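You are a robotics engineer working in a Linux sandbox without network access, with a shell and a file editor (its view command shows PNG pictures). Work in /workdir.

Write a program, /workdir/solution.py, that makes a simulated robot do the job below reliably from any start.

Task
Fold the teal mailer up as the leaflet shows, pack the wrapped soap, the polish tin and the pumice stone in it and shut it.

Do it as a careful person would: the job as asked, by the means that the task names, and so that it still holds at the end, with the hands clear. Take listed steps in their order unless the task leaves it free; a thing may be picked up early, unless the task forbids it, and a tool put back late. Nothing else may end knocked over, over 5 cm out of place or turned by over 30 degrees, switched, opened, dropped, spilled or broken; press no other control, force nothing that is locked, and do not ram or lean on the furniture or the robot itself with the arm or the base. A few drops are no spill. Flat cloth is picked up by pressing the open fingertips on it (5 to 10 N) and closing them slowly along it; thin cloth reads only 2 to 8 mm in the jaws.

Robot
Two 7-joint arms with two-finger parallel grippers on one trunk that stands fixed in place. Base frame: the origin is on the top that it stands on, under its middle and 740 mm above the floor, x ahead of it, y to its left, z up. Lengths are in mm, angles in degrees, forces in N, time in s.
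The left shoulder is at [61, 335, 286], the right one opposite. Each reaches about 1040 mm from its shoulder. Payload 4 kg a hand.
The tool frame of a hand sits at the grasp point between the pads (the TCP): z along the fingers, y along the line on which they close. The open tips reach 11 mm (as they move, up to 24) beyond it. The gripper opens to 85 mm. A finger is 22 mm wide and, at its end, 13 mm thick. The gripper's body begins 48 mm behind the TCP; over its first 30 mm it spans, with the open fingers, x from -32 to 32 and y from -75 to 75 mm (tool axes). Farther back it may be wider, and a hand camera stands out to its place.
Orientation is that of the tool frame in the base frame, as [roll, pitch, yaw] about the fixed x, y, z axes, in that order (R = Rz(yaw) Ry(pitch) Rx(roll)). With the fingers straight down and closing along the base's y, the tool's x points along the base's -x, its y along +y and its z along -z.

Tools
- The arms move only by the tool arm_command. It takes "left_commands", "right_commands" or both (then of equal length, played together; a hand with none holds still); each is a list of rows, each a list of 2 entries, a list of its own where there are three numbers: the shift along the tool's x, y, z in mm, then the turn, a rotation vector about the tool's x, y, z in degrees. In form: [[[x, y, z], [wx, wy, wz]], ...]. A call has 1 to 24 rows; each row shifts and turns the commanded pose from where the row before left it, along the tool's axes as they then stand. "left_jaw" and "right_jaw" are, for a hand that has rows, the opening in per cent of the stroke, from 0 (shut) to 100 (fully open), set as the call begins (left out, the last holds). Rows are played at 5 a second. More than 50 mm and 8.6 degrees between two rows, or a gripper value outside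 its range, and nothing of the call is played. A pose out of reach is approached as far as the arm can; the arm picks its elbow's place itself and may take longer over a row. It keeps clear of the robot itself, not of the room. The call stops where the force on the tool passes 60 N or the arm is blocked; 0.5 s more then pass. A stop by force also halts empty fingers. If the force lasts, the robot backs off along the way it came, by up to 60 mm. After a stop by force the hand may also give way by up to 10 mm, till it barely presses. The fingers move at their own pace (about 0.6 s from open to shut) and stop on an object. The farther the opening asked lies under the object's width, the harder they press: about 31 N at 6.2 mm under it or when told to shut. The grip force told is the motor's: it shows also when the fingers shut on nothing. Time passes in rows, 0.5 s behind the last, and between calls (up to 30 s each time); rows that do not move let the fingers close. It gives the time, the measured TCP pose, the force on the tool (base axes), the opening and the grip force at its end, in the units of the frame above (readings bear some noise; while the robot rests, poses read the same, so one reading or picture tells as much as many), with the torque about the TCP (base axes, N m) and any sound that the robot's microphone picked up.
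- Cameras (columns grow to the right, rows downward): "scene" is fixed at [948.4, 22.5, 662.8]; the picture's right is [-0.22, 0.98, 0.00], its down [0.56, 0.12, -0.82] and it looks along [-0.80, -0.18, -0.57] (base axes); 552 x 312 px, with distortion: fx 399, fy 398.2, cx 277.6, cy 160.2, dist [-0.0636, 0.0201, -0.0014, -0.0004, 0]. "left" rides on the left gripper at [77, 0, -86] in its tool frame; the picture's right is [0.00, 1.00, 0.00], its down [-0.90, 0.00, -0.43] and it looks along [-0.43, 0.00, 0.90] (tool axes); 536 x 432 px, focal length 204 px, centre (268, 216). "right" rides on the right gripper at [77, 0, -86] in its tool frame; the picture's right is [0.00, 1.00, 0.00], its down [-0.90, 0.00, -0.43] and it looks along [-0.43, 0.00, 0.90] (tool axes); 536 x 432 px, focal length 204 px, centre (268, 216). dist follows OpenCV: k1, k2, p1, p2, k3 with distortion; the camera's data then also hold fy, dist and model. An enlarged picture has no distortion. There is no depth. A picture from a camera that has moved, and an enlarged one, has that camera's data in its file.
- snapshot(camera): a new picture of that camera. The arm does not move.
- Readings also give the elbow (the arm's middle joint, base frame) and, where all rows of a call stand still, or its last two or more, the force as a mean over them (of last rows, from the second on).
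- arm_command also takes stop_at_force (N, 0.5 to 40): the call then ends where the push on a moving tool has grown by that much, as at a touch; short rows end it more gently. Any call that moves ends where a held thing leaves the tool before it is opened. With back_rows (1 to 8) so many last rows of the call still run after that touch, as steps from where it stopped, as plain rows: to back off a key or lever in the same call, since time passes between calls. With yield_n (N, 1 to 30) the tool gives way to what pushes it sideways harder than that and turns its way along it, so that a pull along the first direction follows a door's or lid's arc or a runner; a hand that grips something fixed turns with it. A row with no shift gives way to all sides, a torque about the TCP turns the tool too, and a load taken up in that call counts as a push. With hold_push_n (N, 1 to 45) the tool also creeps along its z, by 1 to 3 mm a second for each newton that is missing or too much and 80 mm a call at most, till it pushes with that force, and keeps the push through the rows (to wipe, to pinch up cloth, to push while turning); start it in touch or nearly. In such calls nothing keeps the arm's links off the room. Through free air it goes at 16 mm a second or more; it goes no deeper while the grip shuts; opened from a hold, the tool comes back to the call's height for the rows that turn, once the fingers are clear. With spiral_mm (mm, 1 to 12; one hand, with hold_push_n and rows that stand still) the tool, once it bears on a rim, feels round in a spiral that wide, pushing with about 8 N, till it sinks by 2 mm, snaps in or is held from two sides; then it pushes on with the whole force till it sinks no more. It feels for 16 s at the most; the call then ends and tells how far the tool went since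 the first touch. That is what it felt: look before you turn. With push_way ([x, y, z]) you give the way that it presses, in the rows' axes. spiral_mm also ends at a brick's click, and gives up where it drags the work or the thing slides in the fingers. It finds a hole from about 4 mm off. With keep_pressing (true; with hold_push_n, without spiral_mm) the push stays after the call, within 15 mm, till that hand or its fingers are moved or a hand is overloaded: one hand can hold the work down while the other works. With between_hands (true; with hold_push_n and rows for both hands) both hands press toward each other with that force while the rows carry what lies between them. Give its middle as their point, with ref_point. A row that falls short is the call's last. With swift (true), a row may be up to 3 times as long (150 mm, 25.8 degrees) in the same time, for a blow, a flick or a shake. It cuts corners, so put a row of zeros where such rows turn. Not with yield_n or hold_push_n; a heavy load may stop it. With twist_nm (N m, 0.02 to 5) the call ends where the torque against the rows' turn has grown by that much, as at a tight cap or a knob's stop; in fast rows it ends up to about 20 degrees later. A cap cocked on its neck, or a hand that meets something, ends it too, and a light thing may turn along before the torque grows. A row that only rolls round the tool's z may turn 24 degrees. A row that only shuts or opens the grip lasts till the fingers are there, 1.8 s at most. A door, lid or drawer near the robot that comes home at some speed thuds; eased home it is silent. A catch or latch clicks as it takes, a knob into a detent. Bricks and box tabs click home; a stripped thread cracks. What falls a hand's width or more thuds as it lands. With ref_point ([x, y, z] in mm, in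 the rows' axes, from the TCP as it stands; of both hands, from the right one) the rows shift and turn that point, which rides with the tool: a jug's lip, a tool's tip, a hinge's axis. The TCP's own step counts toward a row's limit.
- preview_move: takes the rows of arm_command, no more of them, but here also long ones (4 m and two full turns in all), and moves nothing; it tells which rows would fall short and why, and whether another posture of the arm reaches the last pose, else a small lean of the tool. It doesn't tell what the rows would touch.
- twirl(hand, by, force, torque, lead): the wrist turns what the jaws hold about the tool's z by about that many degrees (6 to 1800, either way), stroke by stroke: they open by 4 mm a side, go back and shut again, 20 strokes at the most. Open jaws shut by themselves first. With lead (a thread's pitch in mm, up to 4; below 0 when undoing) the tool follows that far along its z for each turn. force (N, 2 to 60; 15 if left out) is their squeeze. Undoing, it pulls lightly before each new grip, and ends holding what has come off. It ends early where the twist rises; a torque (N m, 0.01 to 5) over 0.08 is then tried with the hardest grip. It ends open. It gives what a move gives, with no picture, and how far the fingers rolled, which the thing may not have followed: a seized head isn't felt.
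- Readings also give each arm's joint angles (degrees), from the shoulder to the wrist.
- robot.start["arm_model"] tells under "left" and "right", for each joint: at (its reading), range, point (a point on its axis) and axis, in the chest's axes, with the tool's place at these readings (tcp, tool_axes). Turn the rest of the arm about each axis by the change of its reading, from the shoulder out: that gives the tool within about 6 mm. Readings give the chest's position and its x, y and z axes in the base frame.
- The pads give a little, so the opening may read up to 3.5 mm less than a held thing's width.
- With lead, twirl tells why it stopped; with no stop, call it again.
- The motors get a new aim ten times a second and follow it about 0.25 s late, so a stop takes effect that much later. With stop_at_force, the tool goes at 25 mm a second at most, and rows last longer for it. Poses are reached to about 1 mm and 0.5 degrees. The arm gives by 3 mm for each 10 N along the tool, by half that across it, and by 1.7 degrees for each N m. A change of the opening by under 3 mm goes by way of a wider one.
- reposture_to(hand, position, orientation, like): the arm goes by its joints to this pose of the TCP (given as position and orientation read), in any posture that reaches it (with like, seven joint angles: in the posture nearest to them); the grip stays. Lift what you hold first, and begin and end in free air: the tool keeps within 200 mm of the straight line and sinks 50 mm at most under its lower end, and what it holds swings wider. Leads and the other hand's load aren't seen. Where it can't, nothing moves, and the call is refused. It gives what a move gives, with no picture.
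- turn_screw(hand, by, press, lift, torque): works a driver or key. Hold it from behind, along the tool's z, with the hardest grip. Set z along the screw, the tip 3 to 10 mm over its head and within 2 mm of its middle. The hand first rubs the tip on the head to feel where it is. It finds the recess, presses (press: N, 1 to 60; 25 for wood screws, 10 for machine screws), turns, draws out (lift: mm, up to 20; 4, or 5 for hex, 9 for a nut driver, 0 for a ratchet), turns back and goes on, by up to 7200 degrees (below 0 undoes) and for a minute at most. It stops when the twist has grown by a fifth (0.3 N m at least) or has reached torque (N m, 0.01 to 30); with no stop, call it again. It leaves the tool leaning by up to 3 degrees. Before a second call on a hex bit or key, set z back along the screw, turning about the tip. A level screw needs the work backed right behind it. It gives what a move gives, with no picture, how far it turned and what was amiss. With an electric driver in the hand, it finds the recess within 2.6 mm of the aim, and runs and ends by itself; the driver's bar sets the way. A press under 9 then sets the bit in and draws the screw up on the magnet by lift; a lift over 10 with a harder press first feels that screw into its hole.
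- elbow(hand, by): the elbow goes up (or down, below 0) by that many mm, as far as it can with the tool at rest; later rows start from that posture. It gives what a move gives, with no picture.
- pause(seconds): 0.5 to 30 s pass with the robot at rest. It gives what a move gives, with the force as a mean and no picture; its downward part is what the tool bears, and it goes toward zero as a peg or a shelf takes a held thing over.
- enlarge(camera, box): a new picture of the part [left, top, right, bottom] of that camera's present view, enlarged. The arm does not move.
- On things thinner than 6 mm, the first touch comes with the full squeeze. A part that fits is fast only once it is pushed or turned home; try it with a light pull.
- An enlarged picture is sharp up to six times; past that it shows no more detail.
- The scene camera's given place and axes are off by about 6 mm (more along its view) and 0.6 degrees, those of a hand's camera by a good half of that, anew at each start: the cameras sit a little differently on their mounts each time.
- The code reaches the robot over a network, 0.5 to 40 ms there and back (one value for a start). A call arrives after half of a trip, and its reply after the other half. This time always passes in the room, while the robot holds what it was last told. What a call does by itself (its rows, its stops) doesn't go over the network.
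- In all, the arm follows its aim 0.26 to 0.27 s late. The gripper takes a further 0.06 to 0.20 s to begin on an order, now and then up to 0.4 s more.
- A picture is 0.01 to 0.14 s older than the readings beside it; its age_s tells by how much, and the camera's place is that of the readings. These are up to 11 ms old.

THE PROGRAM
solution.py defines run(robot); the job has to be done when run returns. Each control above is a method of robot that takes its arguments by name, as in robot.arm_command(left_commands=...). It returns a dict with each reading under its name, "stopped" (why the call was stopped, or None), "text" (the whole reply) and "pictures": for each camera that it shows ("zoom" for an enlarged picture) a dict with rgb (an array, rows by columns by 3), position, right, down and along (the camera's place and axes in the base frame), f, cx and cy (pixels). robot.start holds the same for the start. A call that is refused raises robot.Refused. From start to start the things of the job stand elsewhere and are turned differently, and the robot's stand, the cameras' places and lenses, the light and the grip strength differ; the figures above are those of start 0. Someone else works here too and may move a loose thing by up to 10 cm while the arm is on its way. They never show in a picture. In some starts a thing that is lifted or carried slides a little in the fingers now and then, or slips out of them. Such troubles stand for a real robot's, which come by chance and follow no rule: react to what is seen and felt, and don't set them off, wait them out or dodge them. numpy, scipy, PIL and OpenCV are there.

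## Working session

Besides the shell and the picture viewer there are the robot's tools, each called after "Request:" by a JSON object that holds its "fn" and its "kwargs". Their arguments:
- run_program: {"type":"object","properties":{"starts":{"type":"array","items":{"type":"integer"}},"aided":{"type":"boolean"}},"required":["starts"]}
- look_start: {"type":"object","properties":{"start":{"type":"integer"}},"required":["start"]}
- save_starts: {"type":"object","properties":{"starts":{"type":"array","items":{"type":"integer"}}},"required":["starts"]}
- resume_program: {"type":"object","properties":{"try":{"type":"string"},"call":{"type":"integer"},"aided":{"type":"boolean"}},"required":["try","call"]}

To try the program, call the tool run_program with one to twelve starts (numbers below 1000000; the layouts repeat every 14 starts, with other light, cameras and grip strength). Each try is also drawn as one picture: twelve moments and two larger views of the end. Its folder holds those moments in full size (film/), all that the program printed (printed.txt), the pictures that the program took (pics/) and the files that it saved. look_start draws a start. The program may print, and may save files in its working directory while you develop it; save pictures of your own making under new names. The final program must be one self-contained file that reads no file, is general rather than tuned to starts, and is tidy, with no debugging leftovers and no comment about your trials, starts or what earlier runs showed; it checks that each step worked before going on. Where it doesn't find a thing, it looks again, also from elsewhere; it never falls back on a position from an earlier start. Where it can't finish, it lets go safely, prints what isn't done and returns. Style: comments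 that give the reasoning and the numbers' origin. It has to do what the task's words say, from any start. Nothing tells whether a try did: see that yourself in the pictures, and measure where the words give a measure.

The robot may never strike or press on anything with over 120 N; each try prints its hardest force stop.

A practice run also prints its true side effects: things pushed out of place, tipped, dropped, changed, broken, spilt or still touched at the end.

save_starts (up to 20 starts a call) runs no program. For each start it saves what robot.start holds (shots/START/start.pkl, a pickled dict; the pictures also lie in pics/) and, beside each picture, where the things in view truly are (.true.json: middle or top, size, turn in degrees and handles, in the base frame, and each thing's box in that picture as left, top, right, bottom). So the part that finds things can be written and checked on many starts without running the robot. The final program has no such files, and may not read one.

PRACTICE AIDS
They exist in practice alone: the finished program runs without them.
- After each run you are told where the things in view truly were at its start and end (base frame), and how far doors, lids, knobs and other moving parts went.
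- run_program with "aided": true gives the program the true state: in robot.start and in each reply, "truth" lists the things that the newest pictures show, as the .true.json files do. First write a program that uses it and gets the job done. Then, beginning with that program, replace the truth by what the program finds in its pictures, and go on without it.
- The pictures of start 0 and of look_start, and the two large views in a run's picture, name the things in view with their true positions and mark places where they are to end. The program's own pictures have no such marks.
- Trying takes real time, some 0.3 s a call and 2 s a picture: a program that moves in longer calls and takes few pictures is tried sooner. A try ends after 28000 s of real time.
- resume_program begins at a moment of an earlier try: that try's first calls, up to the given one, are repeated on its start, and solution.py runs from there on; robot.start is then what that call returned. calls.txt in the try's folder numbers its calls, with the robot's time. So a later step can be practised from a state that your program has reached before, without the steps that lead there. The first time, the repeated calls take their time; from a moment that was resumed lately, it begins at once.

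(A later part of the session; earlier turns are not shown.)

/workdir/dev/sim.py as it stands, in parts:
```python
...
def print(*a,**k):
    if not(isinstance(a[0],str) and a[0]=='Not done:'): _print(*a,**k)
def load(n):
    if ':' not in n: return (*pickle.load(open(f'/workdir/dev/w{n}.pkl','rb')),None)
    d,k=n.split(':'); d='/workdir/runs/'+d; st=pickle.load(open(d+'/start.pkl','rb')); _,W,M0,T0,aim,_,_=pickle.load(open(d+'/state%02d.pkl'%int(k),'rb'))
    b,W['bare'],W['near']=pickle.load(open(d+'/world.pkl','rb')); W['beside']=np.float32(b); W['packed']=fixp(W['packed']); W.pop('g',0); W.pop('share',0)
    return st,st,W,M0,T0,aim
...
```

```bash
cd /workdir; cat s/watch.py
```

```text
# ------------------------------------------------------------------ looking
class Watch(Space):
    """Keeps what is known of the mailer and the goods up to date."""

    def __init__(self, rig):
        super().__init__(rig)
        self.mounts, self.tints, self.views = {camera: np.zeros(6) for camera in (*HANDS, "scene")}, {}, []
        self.scene, self.near, self.locked = self.view("scene", rig.robot.start["pictures"]["scene"]), None, set()

    def view(self, camera, picture):
        return View(camera, picture, self.mounts[camera], self.rig.parts(camera))

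    def snap(self, camera):
        return self.view(camera, self.rig.robot.snapshot(camera=camera)["pictures"][camera])

    def zoom(self, point, mm):
        """The scene camera's picture of so many mm round a point."""
        shape = np.array(self.scene.teal.shape[::-1])
        half = np.minimum(shape / 2, shape / shape[1] * mm * self.scene.f[0] / max(1, self.scene.depth(point)))
        middle = np.clip(self.scene.project(point), half, shape - half)
        box = np.concatenate([middle - half, middle + half]).astype(int).tolist()
        return self.view("scene", self.rig.robot.enlarge(camera="scene", box=box)["pictures"]["zoom"])

    def peer(self, hand, target, turn, height):
        """A picture of a point, from as near as the hand gets to that side of it (0 is the far one)."""
        azimuth = bearing(target - self.rig.shoulder[hand]) + turn
        ideal = Frame(*(target + heading(azimuth) * (height - 130) / 2)[:2], azimuth)
        places = ideal.row + table(range(-300, 301, 30), range(-300, 301, 30), (-20, 0, 20))
        costs = ideal.off(places) / 200
        best = Frame(*places[(costs + self.rate(Option([((Z * height, tool(0)), 85, {})]), places)[HANDS.index(hand)]).argmin()])
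        self.make_way(other(hand), [best.pose((Z * height, tool(0)))])
        self.go_to_best(hand, places, height, costs)
        return self.snap(hand)

    def round_trip(self, target, height):
        """Pictures of a point from three sides by each hand, and from the scene camera."""
        views = []
        for hand, turn in itertools.product(HANDS, (80, 0, -80)):
            with contextlib.suppress(Failed):
                views.append(self.peer(hand, target, turn * (1 if hand == "left" else -1), height + abs(turn) * 0.7))
        return views + [self.snap("scene")]

    def survey(self):
        """Finds the blank, calibrates the cameras on it, and charts the bench and the goods."""
        def most_teal():
            teal = ndimage.uniform_filter(blend(self.views, [view.teal for view in self.views], BENCH, 0)[0], 260 // BENCH.step)
            teal[BENCH.xy[..., 0] < 60] = 0  # the leaflet, which is teal too, stands behind the mast
            return lifted(BENCH.xy.reshape(-1, 2)[teal.argmax()] if teal.max() > 0.1 else (300, 0), 0)

        self.views += [self.snap(camera) for camera in self.mounts]
        self.rig.unwind()
        self.views += self.round_trip(most_teal(), 205)
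        # The cameras' tolerances are the robot's data: along the view they are worse.
        tolerances = np.array([6, 6, 10, 0.6, 0.6, 0.6])
        mounts = [(mount, tolerances * (1 if camera == "scene" else 0.6)) for camera, mount in self.mounts.items()]
        guess = search(self.views[-7:], most_teal(), {}, 130, range(0, 360, 10))[0]
        M, _, share = fit(self.views[-7:], guess, {}, 12, mounts=mounts)
        if share < 0.7:
            self.views = []
            raise Failed("the flat blank was not found")
        self.M = M
        self.tints = {camera: bench_tint([view for view in self.views if view.camera == camera], M) for camera in self.mounts}
        self.normal, self.edge, self.bare, taken = bench_layout(self.views, self.tints, M)
        # The goods lie within reach of the blank. The leaflets stand in a row, 482 mm from the edge.
        self.near = (size(BENCH.xy - M.c[:2]) < 560) & (self.depth(BENCH.xy) > 15) & (self.depth(BENCH.xy) < 465)
        for name in THINGS:
            looks = [likeness(view, name, self.tints) for view in self.views]
            self.note(name, find(self.views, looks, name, BENCH, self.near)[0])
            its = footprint(name, self.things[name].inv(lifted(BENCH.xy, 0))) < 24
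            taken, self.bare = taken & ~its, self.bare | its
        # A neighbour's board reaches to the back of the bench, also where the arms hide it.
        along = ((BENCH.xy @ np.cross(Z, self.normal)[:2] + 1200) / 6).astype(int)
        taken = ndimage.binary_opening(taken) & (self.depth(BENCH.xy) < 450)
        taken |= (np.bincount(along.ravel(), taken.ravel()) > 20)[along] & (self.depth(BENCH.xy) > 0)
        for name in ("boards", "rods"):
            self.mark(name, ndimage.distance_transform_edt(~taken) * BENCH.step - 2)
        self.mark("leaflets", 482 - self.depth(BENCH.xy))
        self.bare &= ~taken

    def look(self, *hands, states=({},)):
        """Fits the mailer to new pictures. `states` are the folds that it may have by now, the expected ones first."""
        self.views = [self.snap(hand) for hand in hands] + [self.zoom(self.M.out((0, 40, 30)), 250)]
        self.rig.trail.update({hand: [self.rig.aim[hand]] for hand in hands})
        expected = {**self.folds, **states[0]}

        def fitted(M, doubt):
            folds = likeliest(self.views, M, expected, states)
            return fit(self.views, M, folds, doubt, {name: 4 for name in folds if name not in self.locked})

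        (M, folds, share), loose = fitted(self.M, 4), not any(self.grips.values())
        if share < 0.65 and loose:  # it may have been moved, by up to 100 mm
            elsewhere = fitted(search(self.views, self.M.c, expected, 132, self.M.yaw + np.arange(-40, 41, 8))[0], 8)
            M, folds, share = elsewhere if elsewhere[2] > share + 0.1 else (M, folds, share)
        if self.M.off(M.row)[0] > 8:  # the folds were judged from the wrong place
            M, folds, share = fitted(M, 3)
        if share < (0.5 if loose else 0.35):
            raise Failed("the mailer is not to be made out")
        self.M, self.folds = M, folds

    def reassess(self):
        """After a failure the mailer may lie elsewhere, and any flap may stand at any angle. Looks from all round."""
        views, folds, angles = self.round_trip(self.M.out((0, 40, 0)), 260), self.folds, range(-35, 106, 7)
        changes = [[{"back": a, "lid": b} for a in angles[5:] for b in angles],
                   [{"front": a} for a in angles[5:]], [{"tuck": a} for a in angles]]
        for s in (1, -1):
            changes.append([{("outer", s): a, ("top", s): b, ("inner", s): b} for a in angles[5:-2] for b in angles[5:-2:2]])
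            changes += [[{(flap, s): a} for a in angles] for flap in ("wing", "back ear", "front ear")]
        guess = search(views, self.M.c, folds, 132, self.M.yaw + np.arange(-40, 41, 8))[0]
        M = min((fit(views, frame, folds, 8)[0] for frame in (self.M, guess)), key=lambda frame: mismatch(views, frame, folds))
        for count in (2, len(changes)):  # the large panels first
            for states in changes[:count]:
                if not self.locked & set(states[0]):
                    folds = likeliest(views, M, folds, [{}, *states], 1)
            M, folds, share = fit(views, M, folds, 6, {name: 5 for name in folds if name not in self.locked})
        if share > 0.4:
            self.views, self.M, self.folds = views, M, folds
```

```bash
cd /workdir; python3 - <<'E'
import cv2,numpy as np
a=cv2.imread('runs/082_start55/pics/000_scene.png'); b=cv2.imread('runs/082_start55/film/05_458s.png')
print(a.shape,b.shape)
a=cv2.resize(a,None,fx=1.6,fy=1.6); b=cv2.resize(b,(a.shape[1],int(b.shape[0]*a.shape[1]/b.shape[1])))
cv2.imwrite('/tmp/v.png',np.vstack([a,b]))
E
ls runs/082_start55/pics | grep png | awk -F_ '$1>=330 && $1<=475' | tr '\n' ' '
```

```text
(312, 552, 3) (400, 640, 3)
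333_right.png 334_zoom.png 336_right.png 337_zoom.png 342_left.png 343_zoom.png 365_left.png 366_zoom.png 371_left.png 372_zoom.png 379_left.png 380_zoom.png 389_left.png 395_left.png 399_left.png 410_right.png 417_right.png 426_right.png 427_scene.png 438_right.png 439_zoom.png 441_right.png 442_zoom.png 475_left.png 
```

View /tmp/v.png

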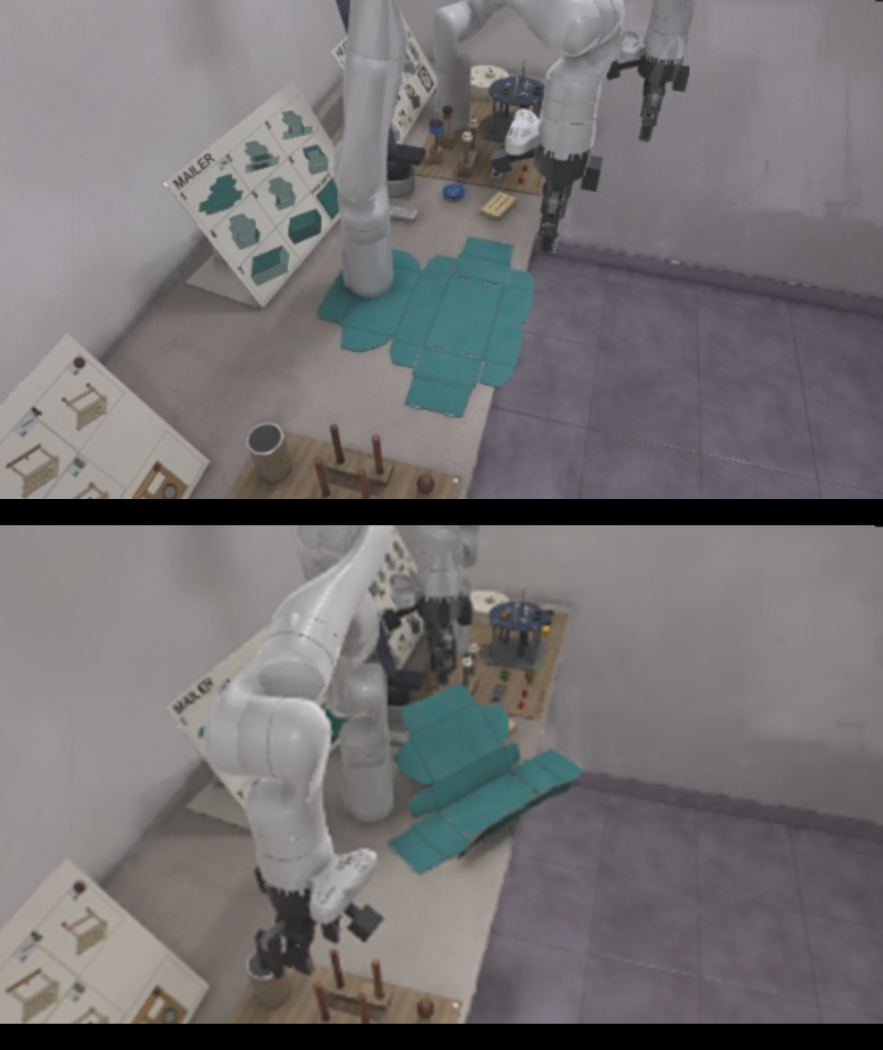

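```bash
cd /workdir; ls shots | tr '\n' ' '; python3 - <<'E'
import cv2,numpy as np,glob,json,pickle
ims=[]
for k in range(14):
    s=pickle.load(open(f'shots/{k}/start.pkl','rb')); P=s['pictures']['scene']; im=np.ascontiguousarray(P['rgb'][...,::-1])
    def pr(p):
        d=np.array(p,float)-P['position']; z=d@P['along']; return (int(P['cx']+P['f']*(d@P['right'])/z),int(P['cy']+P['f']*(d@P['down'])/z)) if z>50 else None
    for y in range(-1000,1001,100):
        for x in (0,300):
            q=pr((x,y,0))
            if q:
                cv2.circle(im,q,2,(0,0,255),-1)
                if y%200==0 and x==300: cv2.putText(im,str(y//100),q,0,0.4,(0,255,255),1)
    cv2.putText(im,str(k),(5,25),0,0.9,(255,0,0),2); ims.append(cv2.resize(im,(552,312)))
ims.append(ims[0]*0)
cv2.imwrite('/tmp/v.png',np.vstack([np.hstack(ims[i:i+3]) for i in range(0,15,3)]))
E
```

```text
0 1 10 11 12 13 14 15 16 17 18 19 2 20 21 22 23 24 25 26 27 3 4 5 6 7 8 9 
```

View /tmp/v.png

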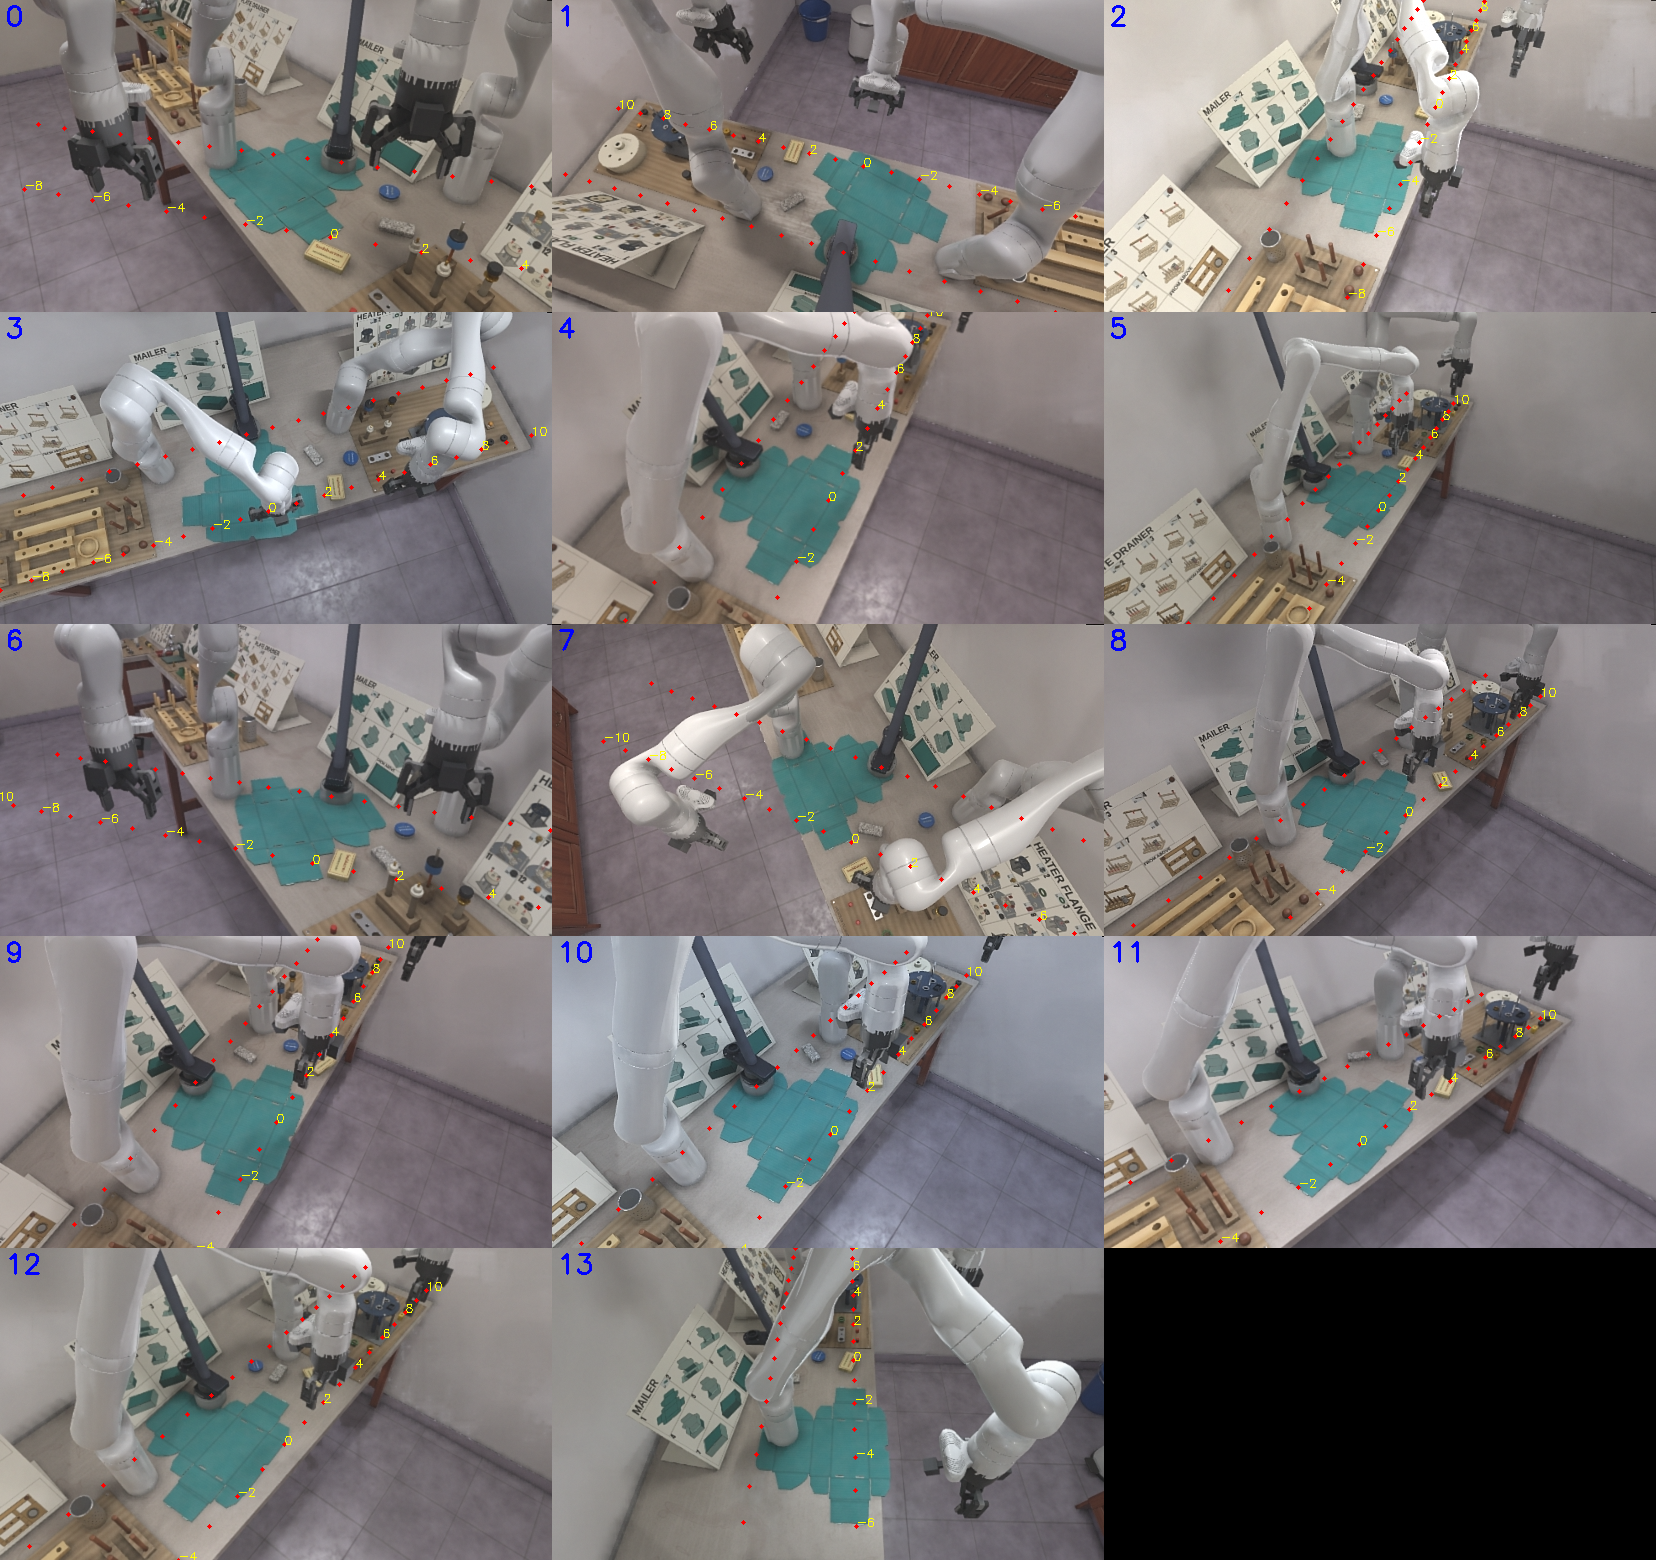

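```bash
cd /workdir; W=170 ./lg 082_start55 9 | grep -v elbow | head -40; echo; W=170 ./lg 082_start55 12 | grep -v "elbow\|see \|pick" | tail -42
```

```text
=== 9 fold the first front ear call 474 t 587 cpu 72
 plan 2.20 at [ 282. -451.7 96.9] left [las=15 tur=-90 sid=15 ahe=0 for=0] hold [u=-70 v=-56.5 cam=180 for=0 sid=0] 2.1s
 plan 4.55 at [ 290.1 -461.5 92.8] left [las=15 tur=-90 sid=15 ahe=0 for=-10] hold [u=-70 v=-56.5 cam=180 for=0 sid=0] 2.7s
 plan 6.33 at [ 272.1 -183.4 88.8] left [las=15 tur=90 sid=15 ahe=0 for=0] hold [u=-70 v=-56.5 cam=180 for=0 sid=0] 2.9s
 see wrapped soap [261. -23. 71.] true [260.0,-24.0,9.0] -108.0
482 611s pick R[173,186,43] F[0,0,0] w67.5 [1,1],-0.5 
 see wrapped soap [261. -22. 72.] true [260.0,-24.0,9.0] -108.0
485 612s pick R[175,187,30] F[0,0,1] w67.5 [1,1],-0.5 
486 613s pick R[174,185,8] F[0,1,0] w67.5 [1,1],-0.5 
487 615s pick R[174,185,4] F[0,0,0] w49.9 [1,1],-0.5 
488 616s pick R[175,186,45] F[0,-1,-1] w49.9 [1,1],-0.5 
FAILED the wrapped soap can't be set aside
503 645s withdraw L[625,335,260] F[0,0,-1] w85.2 [1,1],-0.5 
504 648s withdraw R[174,187,105] F[0,1,-2] w49.9 [1,1],-0.5 
510 654s set_down R[174,186,17] F[0,0,-1] w49.9 [1,1],-0.5 
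511 655s set_down R[175,185,5] F[1,0,-1] w49.9 [1,1],-0.5 
512 657s set_down R[175,185,6] F[0,-1,0] w57.8 [1,1],-0.5 
513 658s put R[174,186,102] F[0,0,0] w57.8 [1,1],-0.5 
516 664s swing R[-416,-135,251] F[0,-1,1] w57.8 [1,1],-0.5 
 look#566 [ 303.5 -273.2 52.5] [1,1],-0.5 share 0.00 fw=73/68 rfe=-12/-12 lfe=-13/-12 bw=73/73 rbe=-18/-17 lbe=-19/-19 l=-34/-35 4.2s

 plan 4.52 at [ 238.1 -125.5 2.8] right [for=15 sid=15] hold [u=-70 v=-56.5 cam=180 for=0 sid=-15] 2.2s
 look#797 [ 328.8 -263.5 60.2] [2,2],-0.2 share 0.00 fw=74/69 rfe=93/91 lfe=-10/-11 bw=78/79 rbe=94/91 lbe=-16/-19 l=-30/-32 0.2s
798 1054s take L[70,-56,85] F[0,1,0] w59.9 [2,2],-0.2 
799 1056s take L[71,-56,30] F[0,0,1] w59.9 [2,2],-0.2 
800 1058s take L[71,-56,25] F[-1,-1,2] w2.6 [2,1],-0.2 fw=90 bw=78 
801 1063s bring L[69,32,28] F[-1,0,1] w2.6 [64,121],-47.2,tilt1 fw=88 
802 1065s bring L[66,58,25] F[0,0,2] w2.6 [77,146],-57.2 
 look#804 [ 241. -126.2 3.1] [-1,2],-0.1 share 0.00 fw=91/90 rfe=93/91 lfe=-11/-11 bw=78/78 rbe=94/91 lbe=-17/-19 l=-31/-32 0.2s
 plan 2.91 at [ 241. -126.2 3.1] stay right [for=15 sid=15] hold [u=-70 v=-56.5 cam=180 for=0 sid=-15] 3.0s
805 1070s let_go L[68,-54,26] F[0,0,-1] w43.9 [0,3],-0.1 fw=69 
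806 1071s let_go L[67,-54,87] F[0,-1,-1] w43.9 [0,3],-0.1 
811 1078s swing L[-58,-55,300] F[1,0,0] w60.0 [0,3],-0.1 
812 1079s swing L[-85,-55,300] F[0,-1,0] w60.0 [0,3],-0.1 
 look#819 [ 241.7 -125.2 3.3] [-1,2],-0.3 share 0.00 fw=73/69 rfe=93/91 lfe=-11/-11 bw=79/78 rbe=94/91 lbe=-17/-19 l=-31/-32 0.2s
820 1084s take L[-85,-57,87] F[0,0,0] w60.0 [-1,2],-0.3 
821 1086s take L[-71,-57,33] F[-1,-1,0] w60.0 [-1,2],-0.3 
822 1088s take L[-70,-57,30] F[0,0,2] w3.0 [-2,-1],-0.3 fw=90 
823 1088s bear L[-69,-58,30] F[1,1,9] w3.0 [-2,-1],-0.3 
824 1089s bear L[-69,-58,30] F[1,2,12] w3.0 [-2,-2],-0.3 
 look#830 [ 242.6 -128.1 4. ] [-3,1],-1.0 share 0.00 fw=90/90 rfe=93/91 lfe=-12/-11 bw=79/78 rbe=94/91 lbe=-17/-19 l=-32/-32 0.2s
831 1098s roll (lF[1,1,12]) R[213,-28,7] F[0,-1,0] w54.1 [-3,1],-1.0 
832 1099s bite (lF[0,2,11]) R[213,-28,6] F[0,-1,0] w54.1 lean[-7.2 15.2] [-3,1],-1.0 
833 1100s bear (lF[1,1,12]) R[214,-28,4] F[0,0,-1] w54.1 [-3,1],-1.0 
834 1101s bear (lF[1,0,11]) R[214,-28,2] F[0,0,-1] w54.1 [-3,1],-1.0 
835 1102s bear (lF[0,1,12]) R[214,-28,-2] F[0,1,1] w54.1 [-3,1],-1.0 row=-3 
836 1102s bear (lF[0,1,12]) R[214,-28,-3] F[0,0,0] w54.1 [-3,1],-1.0 rwt=-2 
837 1103s bear (lF[0,2,12]) R[214,-28,-5] F[1,0,1] w54.1 [-3,1],-1.0 row=-5 
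838 1104s bear (lF[0,1,12]) R[214,-29,-6] F[-1,0,1] w54.5 [-3,1],-1.0,tilt1 
839 1104s bear (lF[0,1,11]) R[214,-28,-8] F[-1,0,3] w54.5 [-3,1],-1.0,tilt1 riw=-2 rwt=-4 row=-8 
840 1105s bear (lF[-1,1,11]) R[213,-28,-10] F[0,0,1] w54.5 [-3,1],-1.0,tilt1 
FAILED there is nothing to bear on
841 1110s withdraw (lF[1,1,11]) R[212,-28,31] F[-1,-1,1] w54.0 [-3,1],-1.0 rwt=-2 row=-1 
842 1112s withdraw (lF[0,1,12]) R[216,-36,90] F[0,0,-1] w54.0 [-3,1],-1.0 
843 1113s bear L[-71,-55,30] F[0,0,6] w2.9 [-3,1],-1.0 
844 1114s bear L[-71,-54,30] F[-1,-1,3] w2.9 [-3,1],-1.0 
845 1115s bear L[-72,-53,30] F[0,-1,2] w2.9 [-2,3],-1.0 
846 1116s let_go L[-72,-54,31] F[0,0,0] w44.0 [-2,3],-1.0 fw=69 
847 1117s let_go L[-88,-53,90] F[0,-1,0] w44.0 [-3,3],-1.0 
854 1127s swing L[9,-9,202] F[0,0,0] w44.0 [-3,3],-1.0 
856 1131s swing L[93,55,294] F[0,1,1] w44.0 [-3,3],-1.0 
880 reposture_to right [39,4,2,101,0,76,-64] 
 look#893 [ 239.5 -126.6 3.3] [0,2],-0.3 share 0.00 fw=73/69 rfe=95/91 lfe=-13/-11 bw=78/78 rbe=98/91 lbe=-20/-19 l=-32/-32 4.6s
```

```bash
cd /workdir; grep -n "class Chart" -A28 s/*.py | cut -d- -f3- | cut -c1-150; grep -n "^BENCH" s/*.py; grep -n "def toward" -A8 s/geo.py
```

```text
s/eyes.py:4:class Chart:
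    """A grid on the bench."""

    def __init__(self, centre, half, step):
        self.step, self.corner = step, np.array(centre[:2], float) - half
        self.shape = tuple((np.full(2, 2) * half / step + 1).astype(int))
        self.xy = np.stack(np.indices(self.shape), -1) * step + self.corner

    def read(self, values, points):
        i = np.clip(((points[..., :2] - self.corner) / self.step + 0.5).astype(int), 0, np.array(self.shape) - 1)
        return values[i[..., 0], i[..., 1]]


BENCH = Chart((250, 0), (500, 850), 4)  # all that the hands reach


def paint(mask, outlines):
    for corners in outlines:
        if len(corners) > 2:
            cv2.fillConvexPoly(mask, cv2.convexHull(np.clip(8 * corners, -1e5, 1e5).astype(np.int32)), 1, shift=3)
    return mask


def sample(image, pixels):
    """Values at rows of pixels; 0 outside the picture."""
    return cv2.remap(image, np.float32(pixels), None, cv2.INTER_LINEAR) if len(pixels) else np.zeros(pixels.shape[:-1])


class View:
s/eyes.py:17:BENCH = Chart((250, 0), (500, 850), 4)  # all that the hands reach
112:    def toward(self, goal):
113-        """Places on the straight way to another frame."""
114-        way = goal.row - self.row
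115-        way[0, 2] = wrap(way[0, 2])
116-        return self.row + np.linspace(0, 1, 2 + int(self.off(goal.row)[0] / 20))[:, None] * way
117-
118-    def off(self, places):
119-        """About how far a corner of the box is from where it would be at these places."""
120-        return size(places[:, :2] - self.c[:2]) + 2 * abs(wrap(places[:, 2] - self.yaw))
```

```bash
cd /workdir; W=150 ./lg 082_start55 2 3 | grep -v "elbow\|see \|pick\|swing\|put\|set_down" | head -70; echo; W=150 ./lg 082_start44 2 | grep -v "elbow\|see \|pick\|swing\|put\|set_down" | tail -26
```

```text
=== 2 lift the front wall call 53 t 41 cpu 5
 plan 2.79 at [ 270.9 -369.6 90.2] stay left [u=40 cam=180 sid=15 for=7] hold [u=20 v=29 cam=180 for=0 sid=-30] 3.2s
 look#60 [ 271.8 -371. 90. ] [3,2],-0.0 share 0.00 0.1s
61 57s take R[19,29,22] F[1,-1,0] w0.1 [3,2],-0.0 
62 58s take R[20,29,8] F[0,1,2] w0.1 [3,2],-0.0 
63 58s bear R[20,29,8] F[-2,0,25] w0.1 [3,2],-0.0 
64 59s bear R[20,29,8] F[-5,-1,44] w0.1 [3,2],-0.0 
 look#69 [ 271.2 -371.3 90.2] [3,1],-0.2 share 0.00 0.1s
70 63s fold_front L[41,-98,5] F[1,0,-1] w48.5 (rF[-4,-1,44]) [3,1],-0.2 
71 64s bite L[40,-98,6] F[1,0,0] w48.5 lean[-14.9 6.5] (rF[-4,-1,44]) [3,1],-0.2 
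72 65s bear L[41,-98,3] F[0,0,0] w48.5 (rF[-6,-1,44]) [3,1],-0.2 
73 66s bear L[40,-98,2] F[1,0,3] w48.5 (rF[-4,-2,44]) [3,1],-0.2 
74 67s bear L[40,-98,2] F[2,1,3] w48.5 (rF[-4,-2,43]) [3,1],-0.2 
75 67s bear L[40,-98,2] F[2,0,6] w48.5 (rF[-4,-1,44]) [3,1],-0.2 
76 70s bite L[40,-92,2] F[-1,-5,4] w49.0 lean[-15.5 6.2] (rF[-3,-1,44]) [3,1],-0.2 
77 71s bite L[40,-92,2] F[-2,-10,1] w49.0 lean[-15.3 6.4] (rF[-5,-1,44]) OFF[0,-9,5] [3,1],-0.2 
78 72s bite L[41,-91,2] F[-3,-12,2] w49.7 lean[-15.6 7. ] (rF[-4,0,45]) OFF[1,-13,5] [3,2],-0.2 
79 74s bite L[41,-90,2] F[-1,-13,3] w49.7 lean[-15.5 7. ] (rF[-5,0,45]) OFF[1,-15,6] [3,2],-0.2 
80 75s bite L[42,-89,2] F[0,-17,3] w49.7 lean[-15.5 7.2] (rF[-4,2,44]) OFF[2,-17,7] [3,2],0.8 
81 76s bite L[42,-87,2] F[0,0,0] w47.6 lean[-15.3 7.3] [3,6],0.8 STOP stopped in row 5 (left hand): the held thing left the tool 
82 77s bear R[20,30,8] F[-4,0,30] w0.1 [3,6],0.8 
83 78s bear R[20,30,8] F[-5,-1,44] w0.1 [3,6],0.8 
84 83s bite L[44,-77,33] F[2,-13,2] w49.6 lean[-15. 7.4] (rF[-7,2,44]) OFF[4,-15,3] [4,7],1.8 fw=30 
85 85s fold_front L[40,-98,12] F[0,0,0] w47.6 (rF[-7,1,43]) [4,7],1.8 fw=10 
86 88s fold_front L[41,-58,47] F[0,0,0] w47.6 (rF[-6,2,42]) [4,7],1.8 
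87 92s fold_front L[41,-58,47] F[0,-1,0] w47.6 R[21,32,8] F[-5,1,43] w0.1 [4,7],1.8 
88 95s fold_front L[41,-94,84] F[0,0,0] w47.6 (rF[-6,1,43]) [4,7],1.8 
89 96s let_go R[20,31,40] F[0,0,1] w0.1 [4,7],1.8 
 look#91 [ 265.2 -369.8 91.8] [3,1],0.2 share 0.00 fw=5/10 0.1s
FAILED it did not hold
92 97s withdraw L[36,-101,84] F[0,0,0] w47.6 [3,1],0.2 
93 100s withdraw L[44,-106,143] F[0,0,0] w47.6 [3,1],0.2 
94 103s withdraw R[4,24,98] F[-1,0,0] w0.1 [3,1],0.2 
 look#144 [ 265.1 -368.3 91.8] [1,1],0.2 share 0.00 fw=10/10 6.7s
=== 3 lift the front wall call 144 t 140 cpu 15
 plan 2.33 at [ 214.4 -347.1 91.8] right [u=70 cam=0 sid=0 for=25] hold [u=70 v=29 cam=90 for=-15 sid=30] 4.2s
 look#155 [ 265.2 -369.3 91.8] [2,1],0.2 share 0.00 fw=8/10 0.1s
156 162s take L[60,-1,19] F[1,1,0] w0.0 [2,1],0.2 
157 163s take L[60,-1,3] F[0,0,-1] w0.0 [2,1],0.2 
158 164s bear L[59,-1,3] F[2,1,9] w0.0 [1,1],0.2 
159 164s bear L[58,-2,3] F[5,1,15] w0.0 [1,1],0.2 
160 165s bear L[58,-2,3] F[6,2,19] w0.0 [1,1],0.2 
161 166s bear L[58,-2,3] F[7,2,22] w0.0 [1,0],0.2 
162 166s bear L[58,-2,3] F[8,3,23] w0.0 [1,0],0.2 
163 167s bear L[58,-2,2] F[8,2,25] w0.0 [1,0],0.2 
164 170s bring L[87,65,2] F[-3,-9,25] w0.0 OFF[-9,-11,19] [21,47],2.2 
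165 171s let_go L[73,25,26] F[0,0,0] w0.0 [3,2],2.2 
 look#167 [ 213.5 -347. 94.5] [3,1],-0.5 share 0.00 fw=8/9 0.1s
 plan 1.03 at [ 213.5 -347. 94.5] stay right [u=70 cam=180 sid=0 for=25] hold [u=70 v=29 cam=90 for=-15 sid=30] 0.8s
 look#175 [ 213.6 -347. 94.5] [3,1],-0.5 share 0.00 fw=10/9 0.1s
176 184s take L[70,28,24] F[-1,0,0] w0.0 [3,1],-0.5 
177 186s take L[70,29,9] F[0,0,2] w0.0 [3,1],-0.5 
178 187s bear L[70,29,7] F[3,1,14] w0.0 [3,0],-0.5 
179 188s bear L[70,29,7] F[9,1,27] w0.0 [2,0],-0.5 
180 188s bear L[70,29,7] F[14,1,36] w0.0 [2,0],-0.5 
181 189s bear L[70,29,7] F[15,2,38] w0.0 [2,0],-0.5 
182 190s bear L[70,28,7] F[19,2,44] w0.0 [2,0],-0.5 
 look#189 [ 214.4 -347.7 94.2] [3,1],-0.2 share 0.00 fw=9/9 0.1s
190 198s fold_front (lF[17,3,43]) R[69,-101,3] F[0,0,5] w48.8 [3,1],-0.2 
191 199s bite (lF[17,2,44]) R[69,-101,3] F[0,1,7] w48.8 lean[-0.1 6.3] [3,1],-0.2 
192 201s bite (lF[17,2,42]) R[69,-91,3] F[0,-3,5] w49.1 lean[-0.1 5.9] [3,1],-0.2 
193 203s bite (lF[17,3,44]) R[69,-89,4] F[-1,-7,7] w49.4 lean[0.1 6.1] [3,1],-0.2 
194 204s bite (lF[16,2,43]) R[69,-89,4] F[0,-11,4] w50.4 lean[0.1 6.6] OFF[-1,-10,2] [3,1],-0.2 
195 205s bite (lF[17,3,43]) R[69,-88,4] F[1,-16,5] w51.2 lean[0.1 6.8] OFF[-1,-13,2] [3,1],-0.2 
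196 206s bite (lF[16,3,43]) R[69,-88,4] F[-1,-18,4] w51.2 lean[0. 6.7] OFF[-1,-15,2] [3,2],-0.2 
197 211s bite (lF[15,3,43]) R[69,-69,40] F[-1,-7,2] w49.3 lean[-0.2 16. ] [2,2],-0.2 fw=47 
198 214s fold_front (lF[13,3,42]) R[70,-98,8] F[0,0,0] w48.3 [2,2],-0.2 fw=20 
199 217s fold_front (lF[15,3,41]) R[70,-62,50] F[1,-5,0] w49.2 [2,2],-0.2 fw=56 
200 220s fold_front L[68,30,6] F[14,3,43] w0.0 R[70,-62,50] F[0,-4,0] w49.2 [2,2],-0.2 
201 224s fold_front (lF[14,2,43]) R[70,-93,81] F[0,0,0] w48.5 [2,2],-0.2 fw=29 

57 57s bear R[-45,28,7] F[-1,4,20] w0.0 [1,0],-0.0 
58 57s bear R[-45,29,6] F[-3,1,39] w0.0 [1,0],-0.0 
59 58s bear R[-45,28,6] F[-4,2,44] w0.0 [1,0],-0.0 
 look#65 [ 202.6 -388.8 98.1] [1,0],-0.1 share 0.00 0.1s
66 63s fold_front L[-42,-98,7] F[0,0,2] w48.4 (rF[-5,2,46]) [1,0],-0.1 
67 64s bite L[-42,-98,7] F[1,1,3] w48.4 lean[-15. 6.4] (rF[-3,1,45]) [1,0],-0.1 
68 65s bear L[-43,-98,7] F[0,1,4] w48.4 (rF[-4,1,46]) [1,0],-0.1 
69 66s bear L[-43,-98,7] F[2,1,5] w48.4 (rF[-4,1,46]) [1,0],-0.1 
70 68s bite L[-43,-93,6] F[0,-6,2] w49.7 lean[-15.2 5.7] (rF[-4,1,46]) [1,0],-0.1 
71 69s bite L[-43,-93,7] F[-2,-9,2] w50.1 lean[-15.7 6.2] (rF[-3,1,45]) OFF[-2,-10,5] [1,0],-0.1 
72 70s bite L[-43,-92,7] F[-2,-13,5] w50.7 lean[-15.6 6.3] (rF[-4,2,45]) OFF[-3,-14,5] [1,0],-0.1 
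73 72s bite L[-43,-92,7] F[-2,-15,4] w51.1 lean[-15.8 6.6] (rF[-4,1,45]) OFF[-3,-17,6] [1,0],-0.1 
74 73s bite L[-43,-92,7] F[-1,-16,4] w51.1 lean[-15.8 6.5] (rF[-3,1,45]) OFF[-3,-18,6] [1,0],-0.1 
75 74s bite L[-43,-92,7] F[0,-17,5] w51.7 lean[-15.9 6.8] (rF[-3,1,45]) OFF[-3,-19,7] [1,0],-0.1 
76 78s bite L[-42,-52,32] F[0,5,-2] w48.4 lean[-15. 9.3] (rF[-3,2,45]) OFF[-2,9,-3] [2,3],1.9 fw=8 
77 80s fold_front L[-42,-96,12] F[1,0,0] w48.4 (rF[-4,2,46]) [2,3],1.9 
78 84s fold_front L[-41,-56,45] F[0,0,-1] w48.4 (rF[-3,2,46]) [2,3],1.9 fw=9 
79 87s fold_front L[-41,-56,46] F[0,1,0] w48.4 R[-44,29,6] F[-3,3,46] w0.0 [2,3],1.9 
80 90s fold_front L[-41,-92,85] F[0,1,0] w48.4 (rF[-3,2,46]) [2,3],1.9 
81 91s let_go R[-45,30,36] F[0,0,-1] w0.0 [2,3],1.9 
 look#83 [ 198.7 -387.4 99.5] [0,0],0.5 share 0.00 fw=2/9 0.1s
FAILED it did not hold
84 92s withdraw L[-46,-95,84] F[0,0,0] w48.4 [0,0],0.5 
85 95s withdraw L[-38,-99,143] F[1,0,0] w48.4 [0,0],0.5 
86 98s withdraw R[-62,33,93] F[0,0,-1] w0.0 [0,0],0.5 
 look#135 [ 198.5 -387.6 99.3] [0,-1],0.7 share 0.00 fw=9/9 5.6s
```

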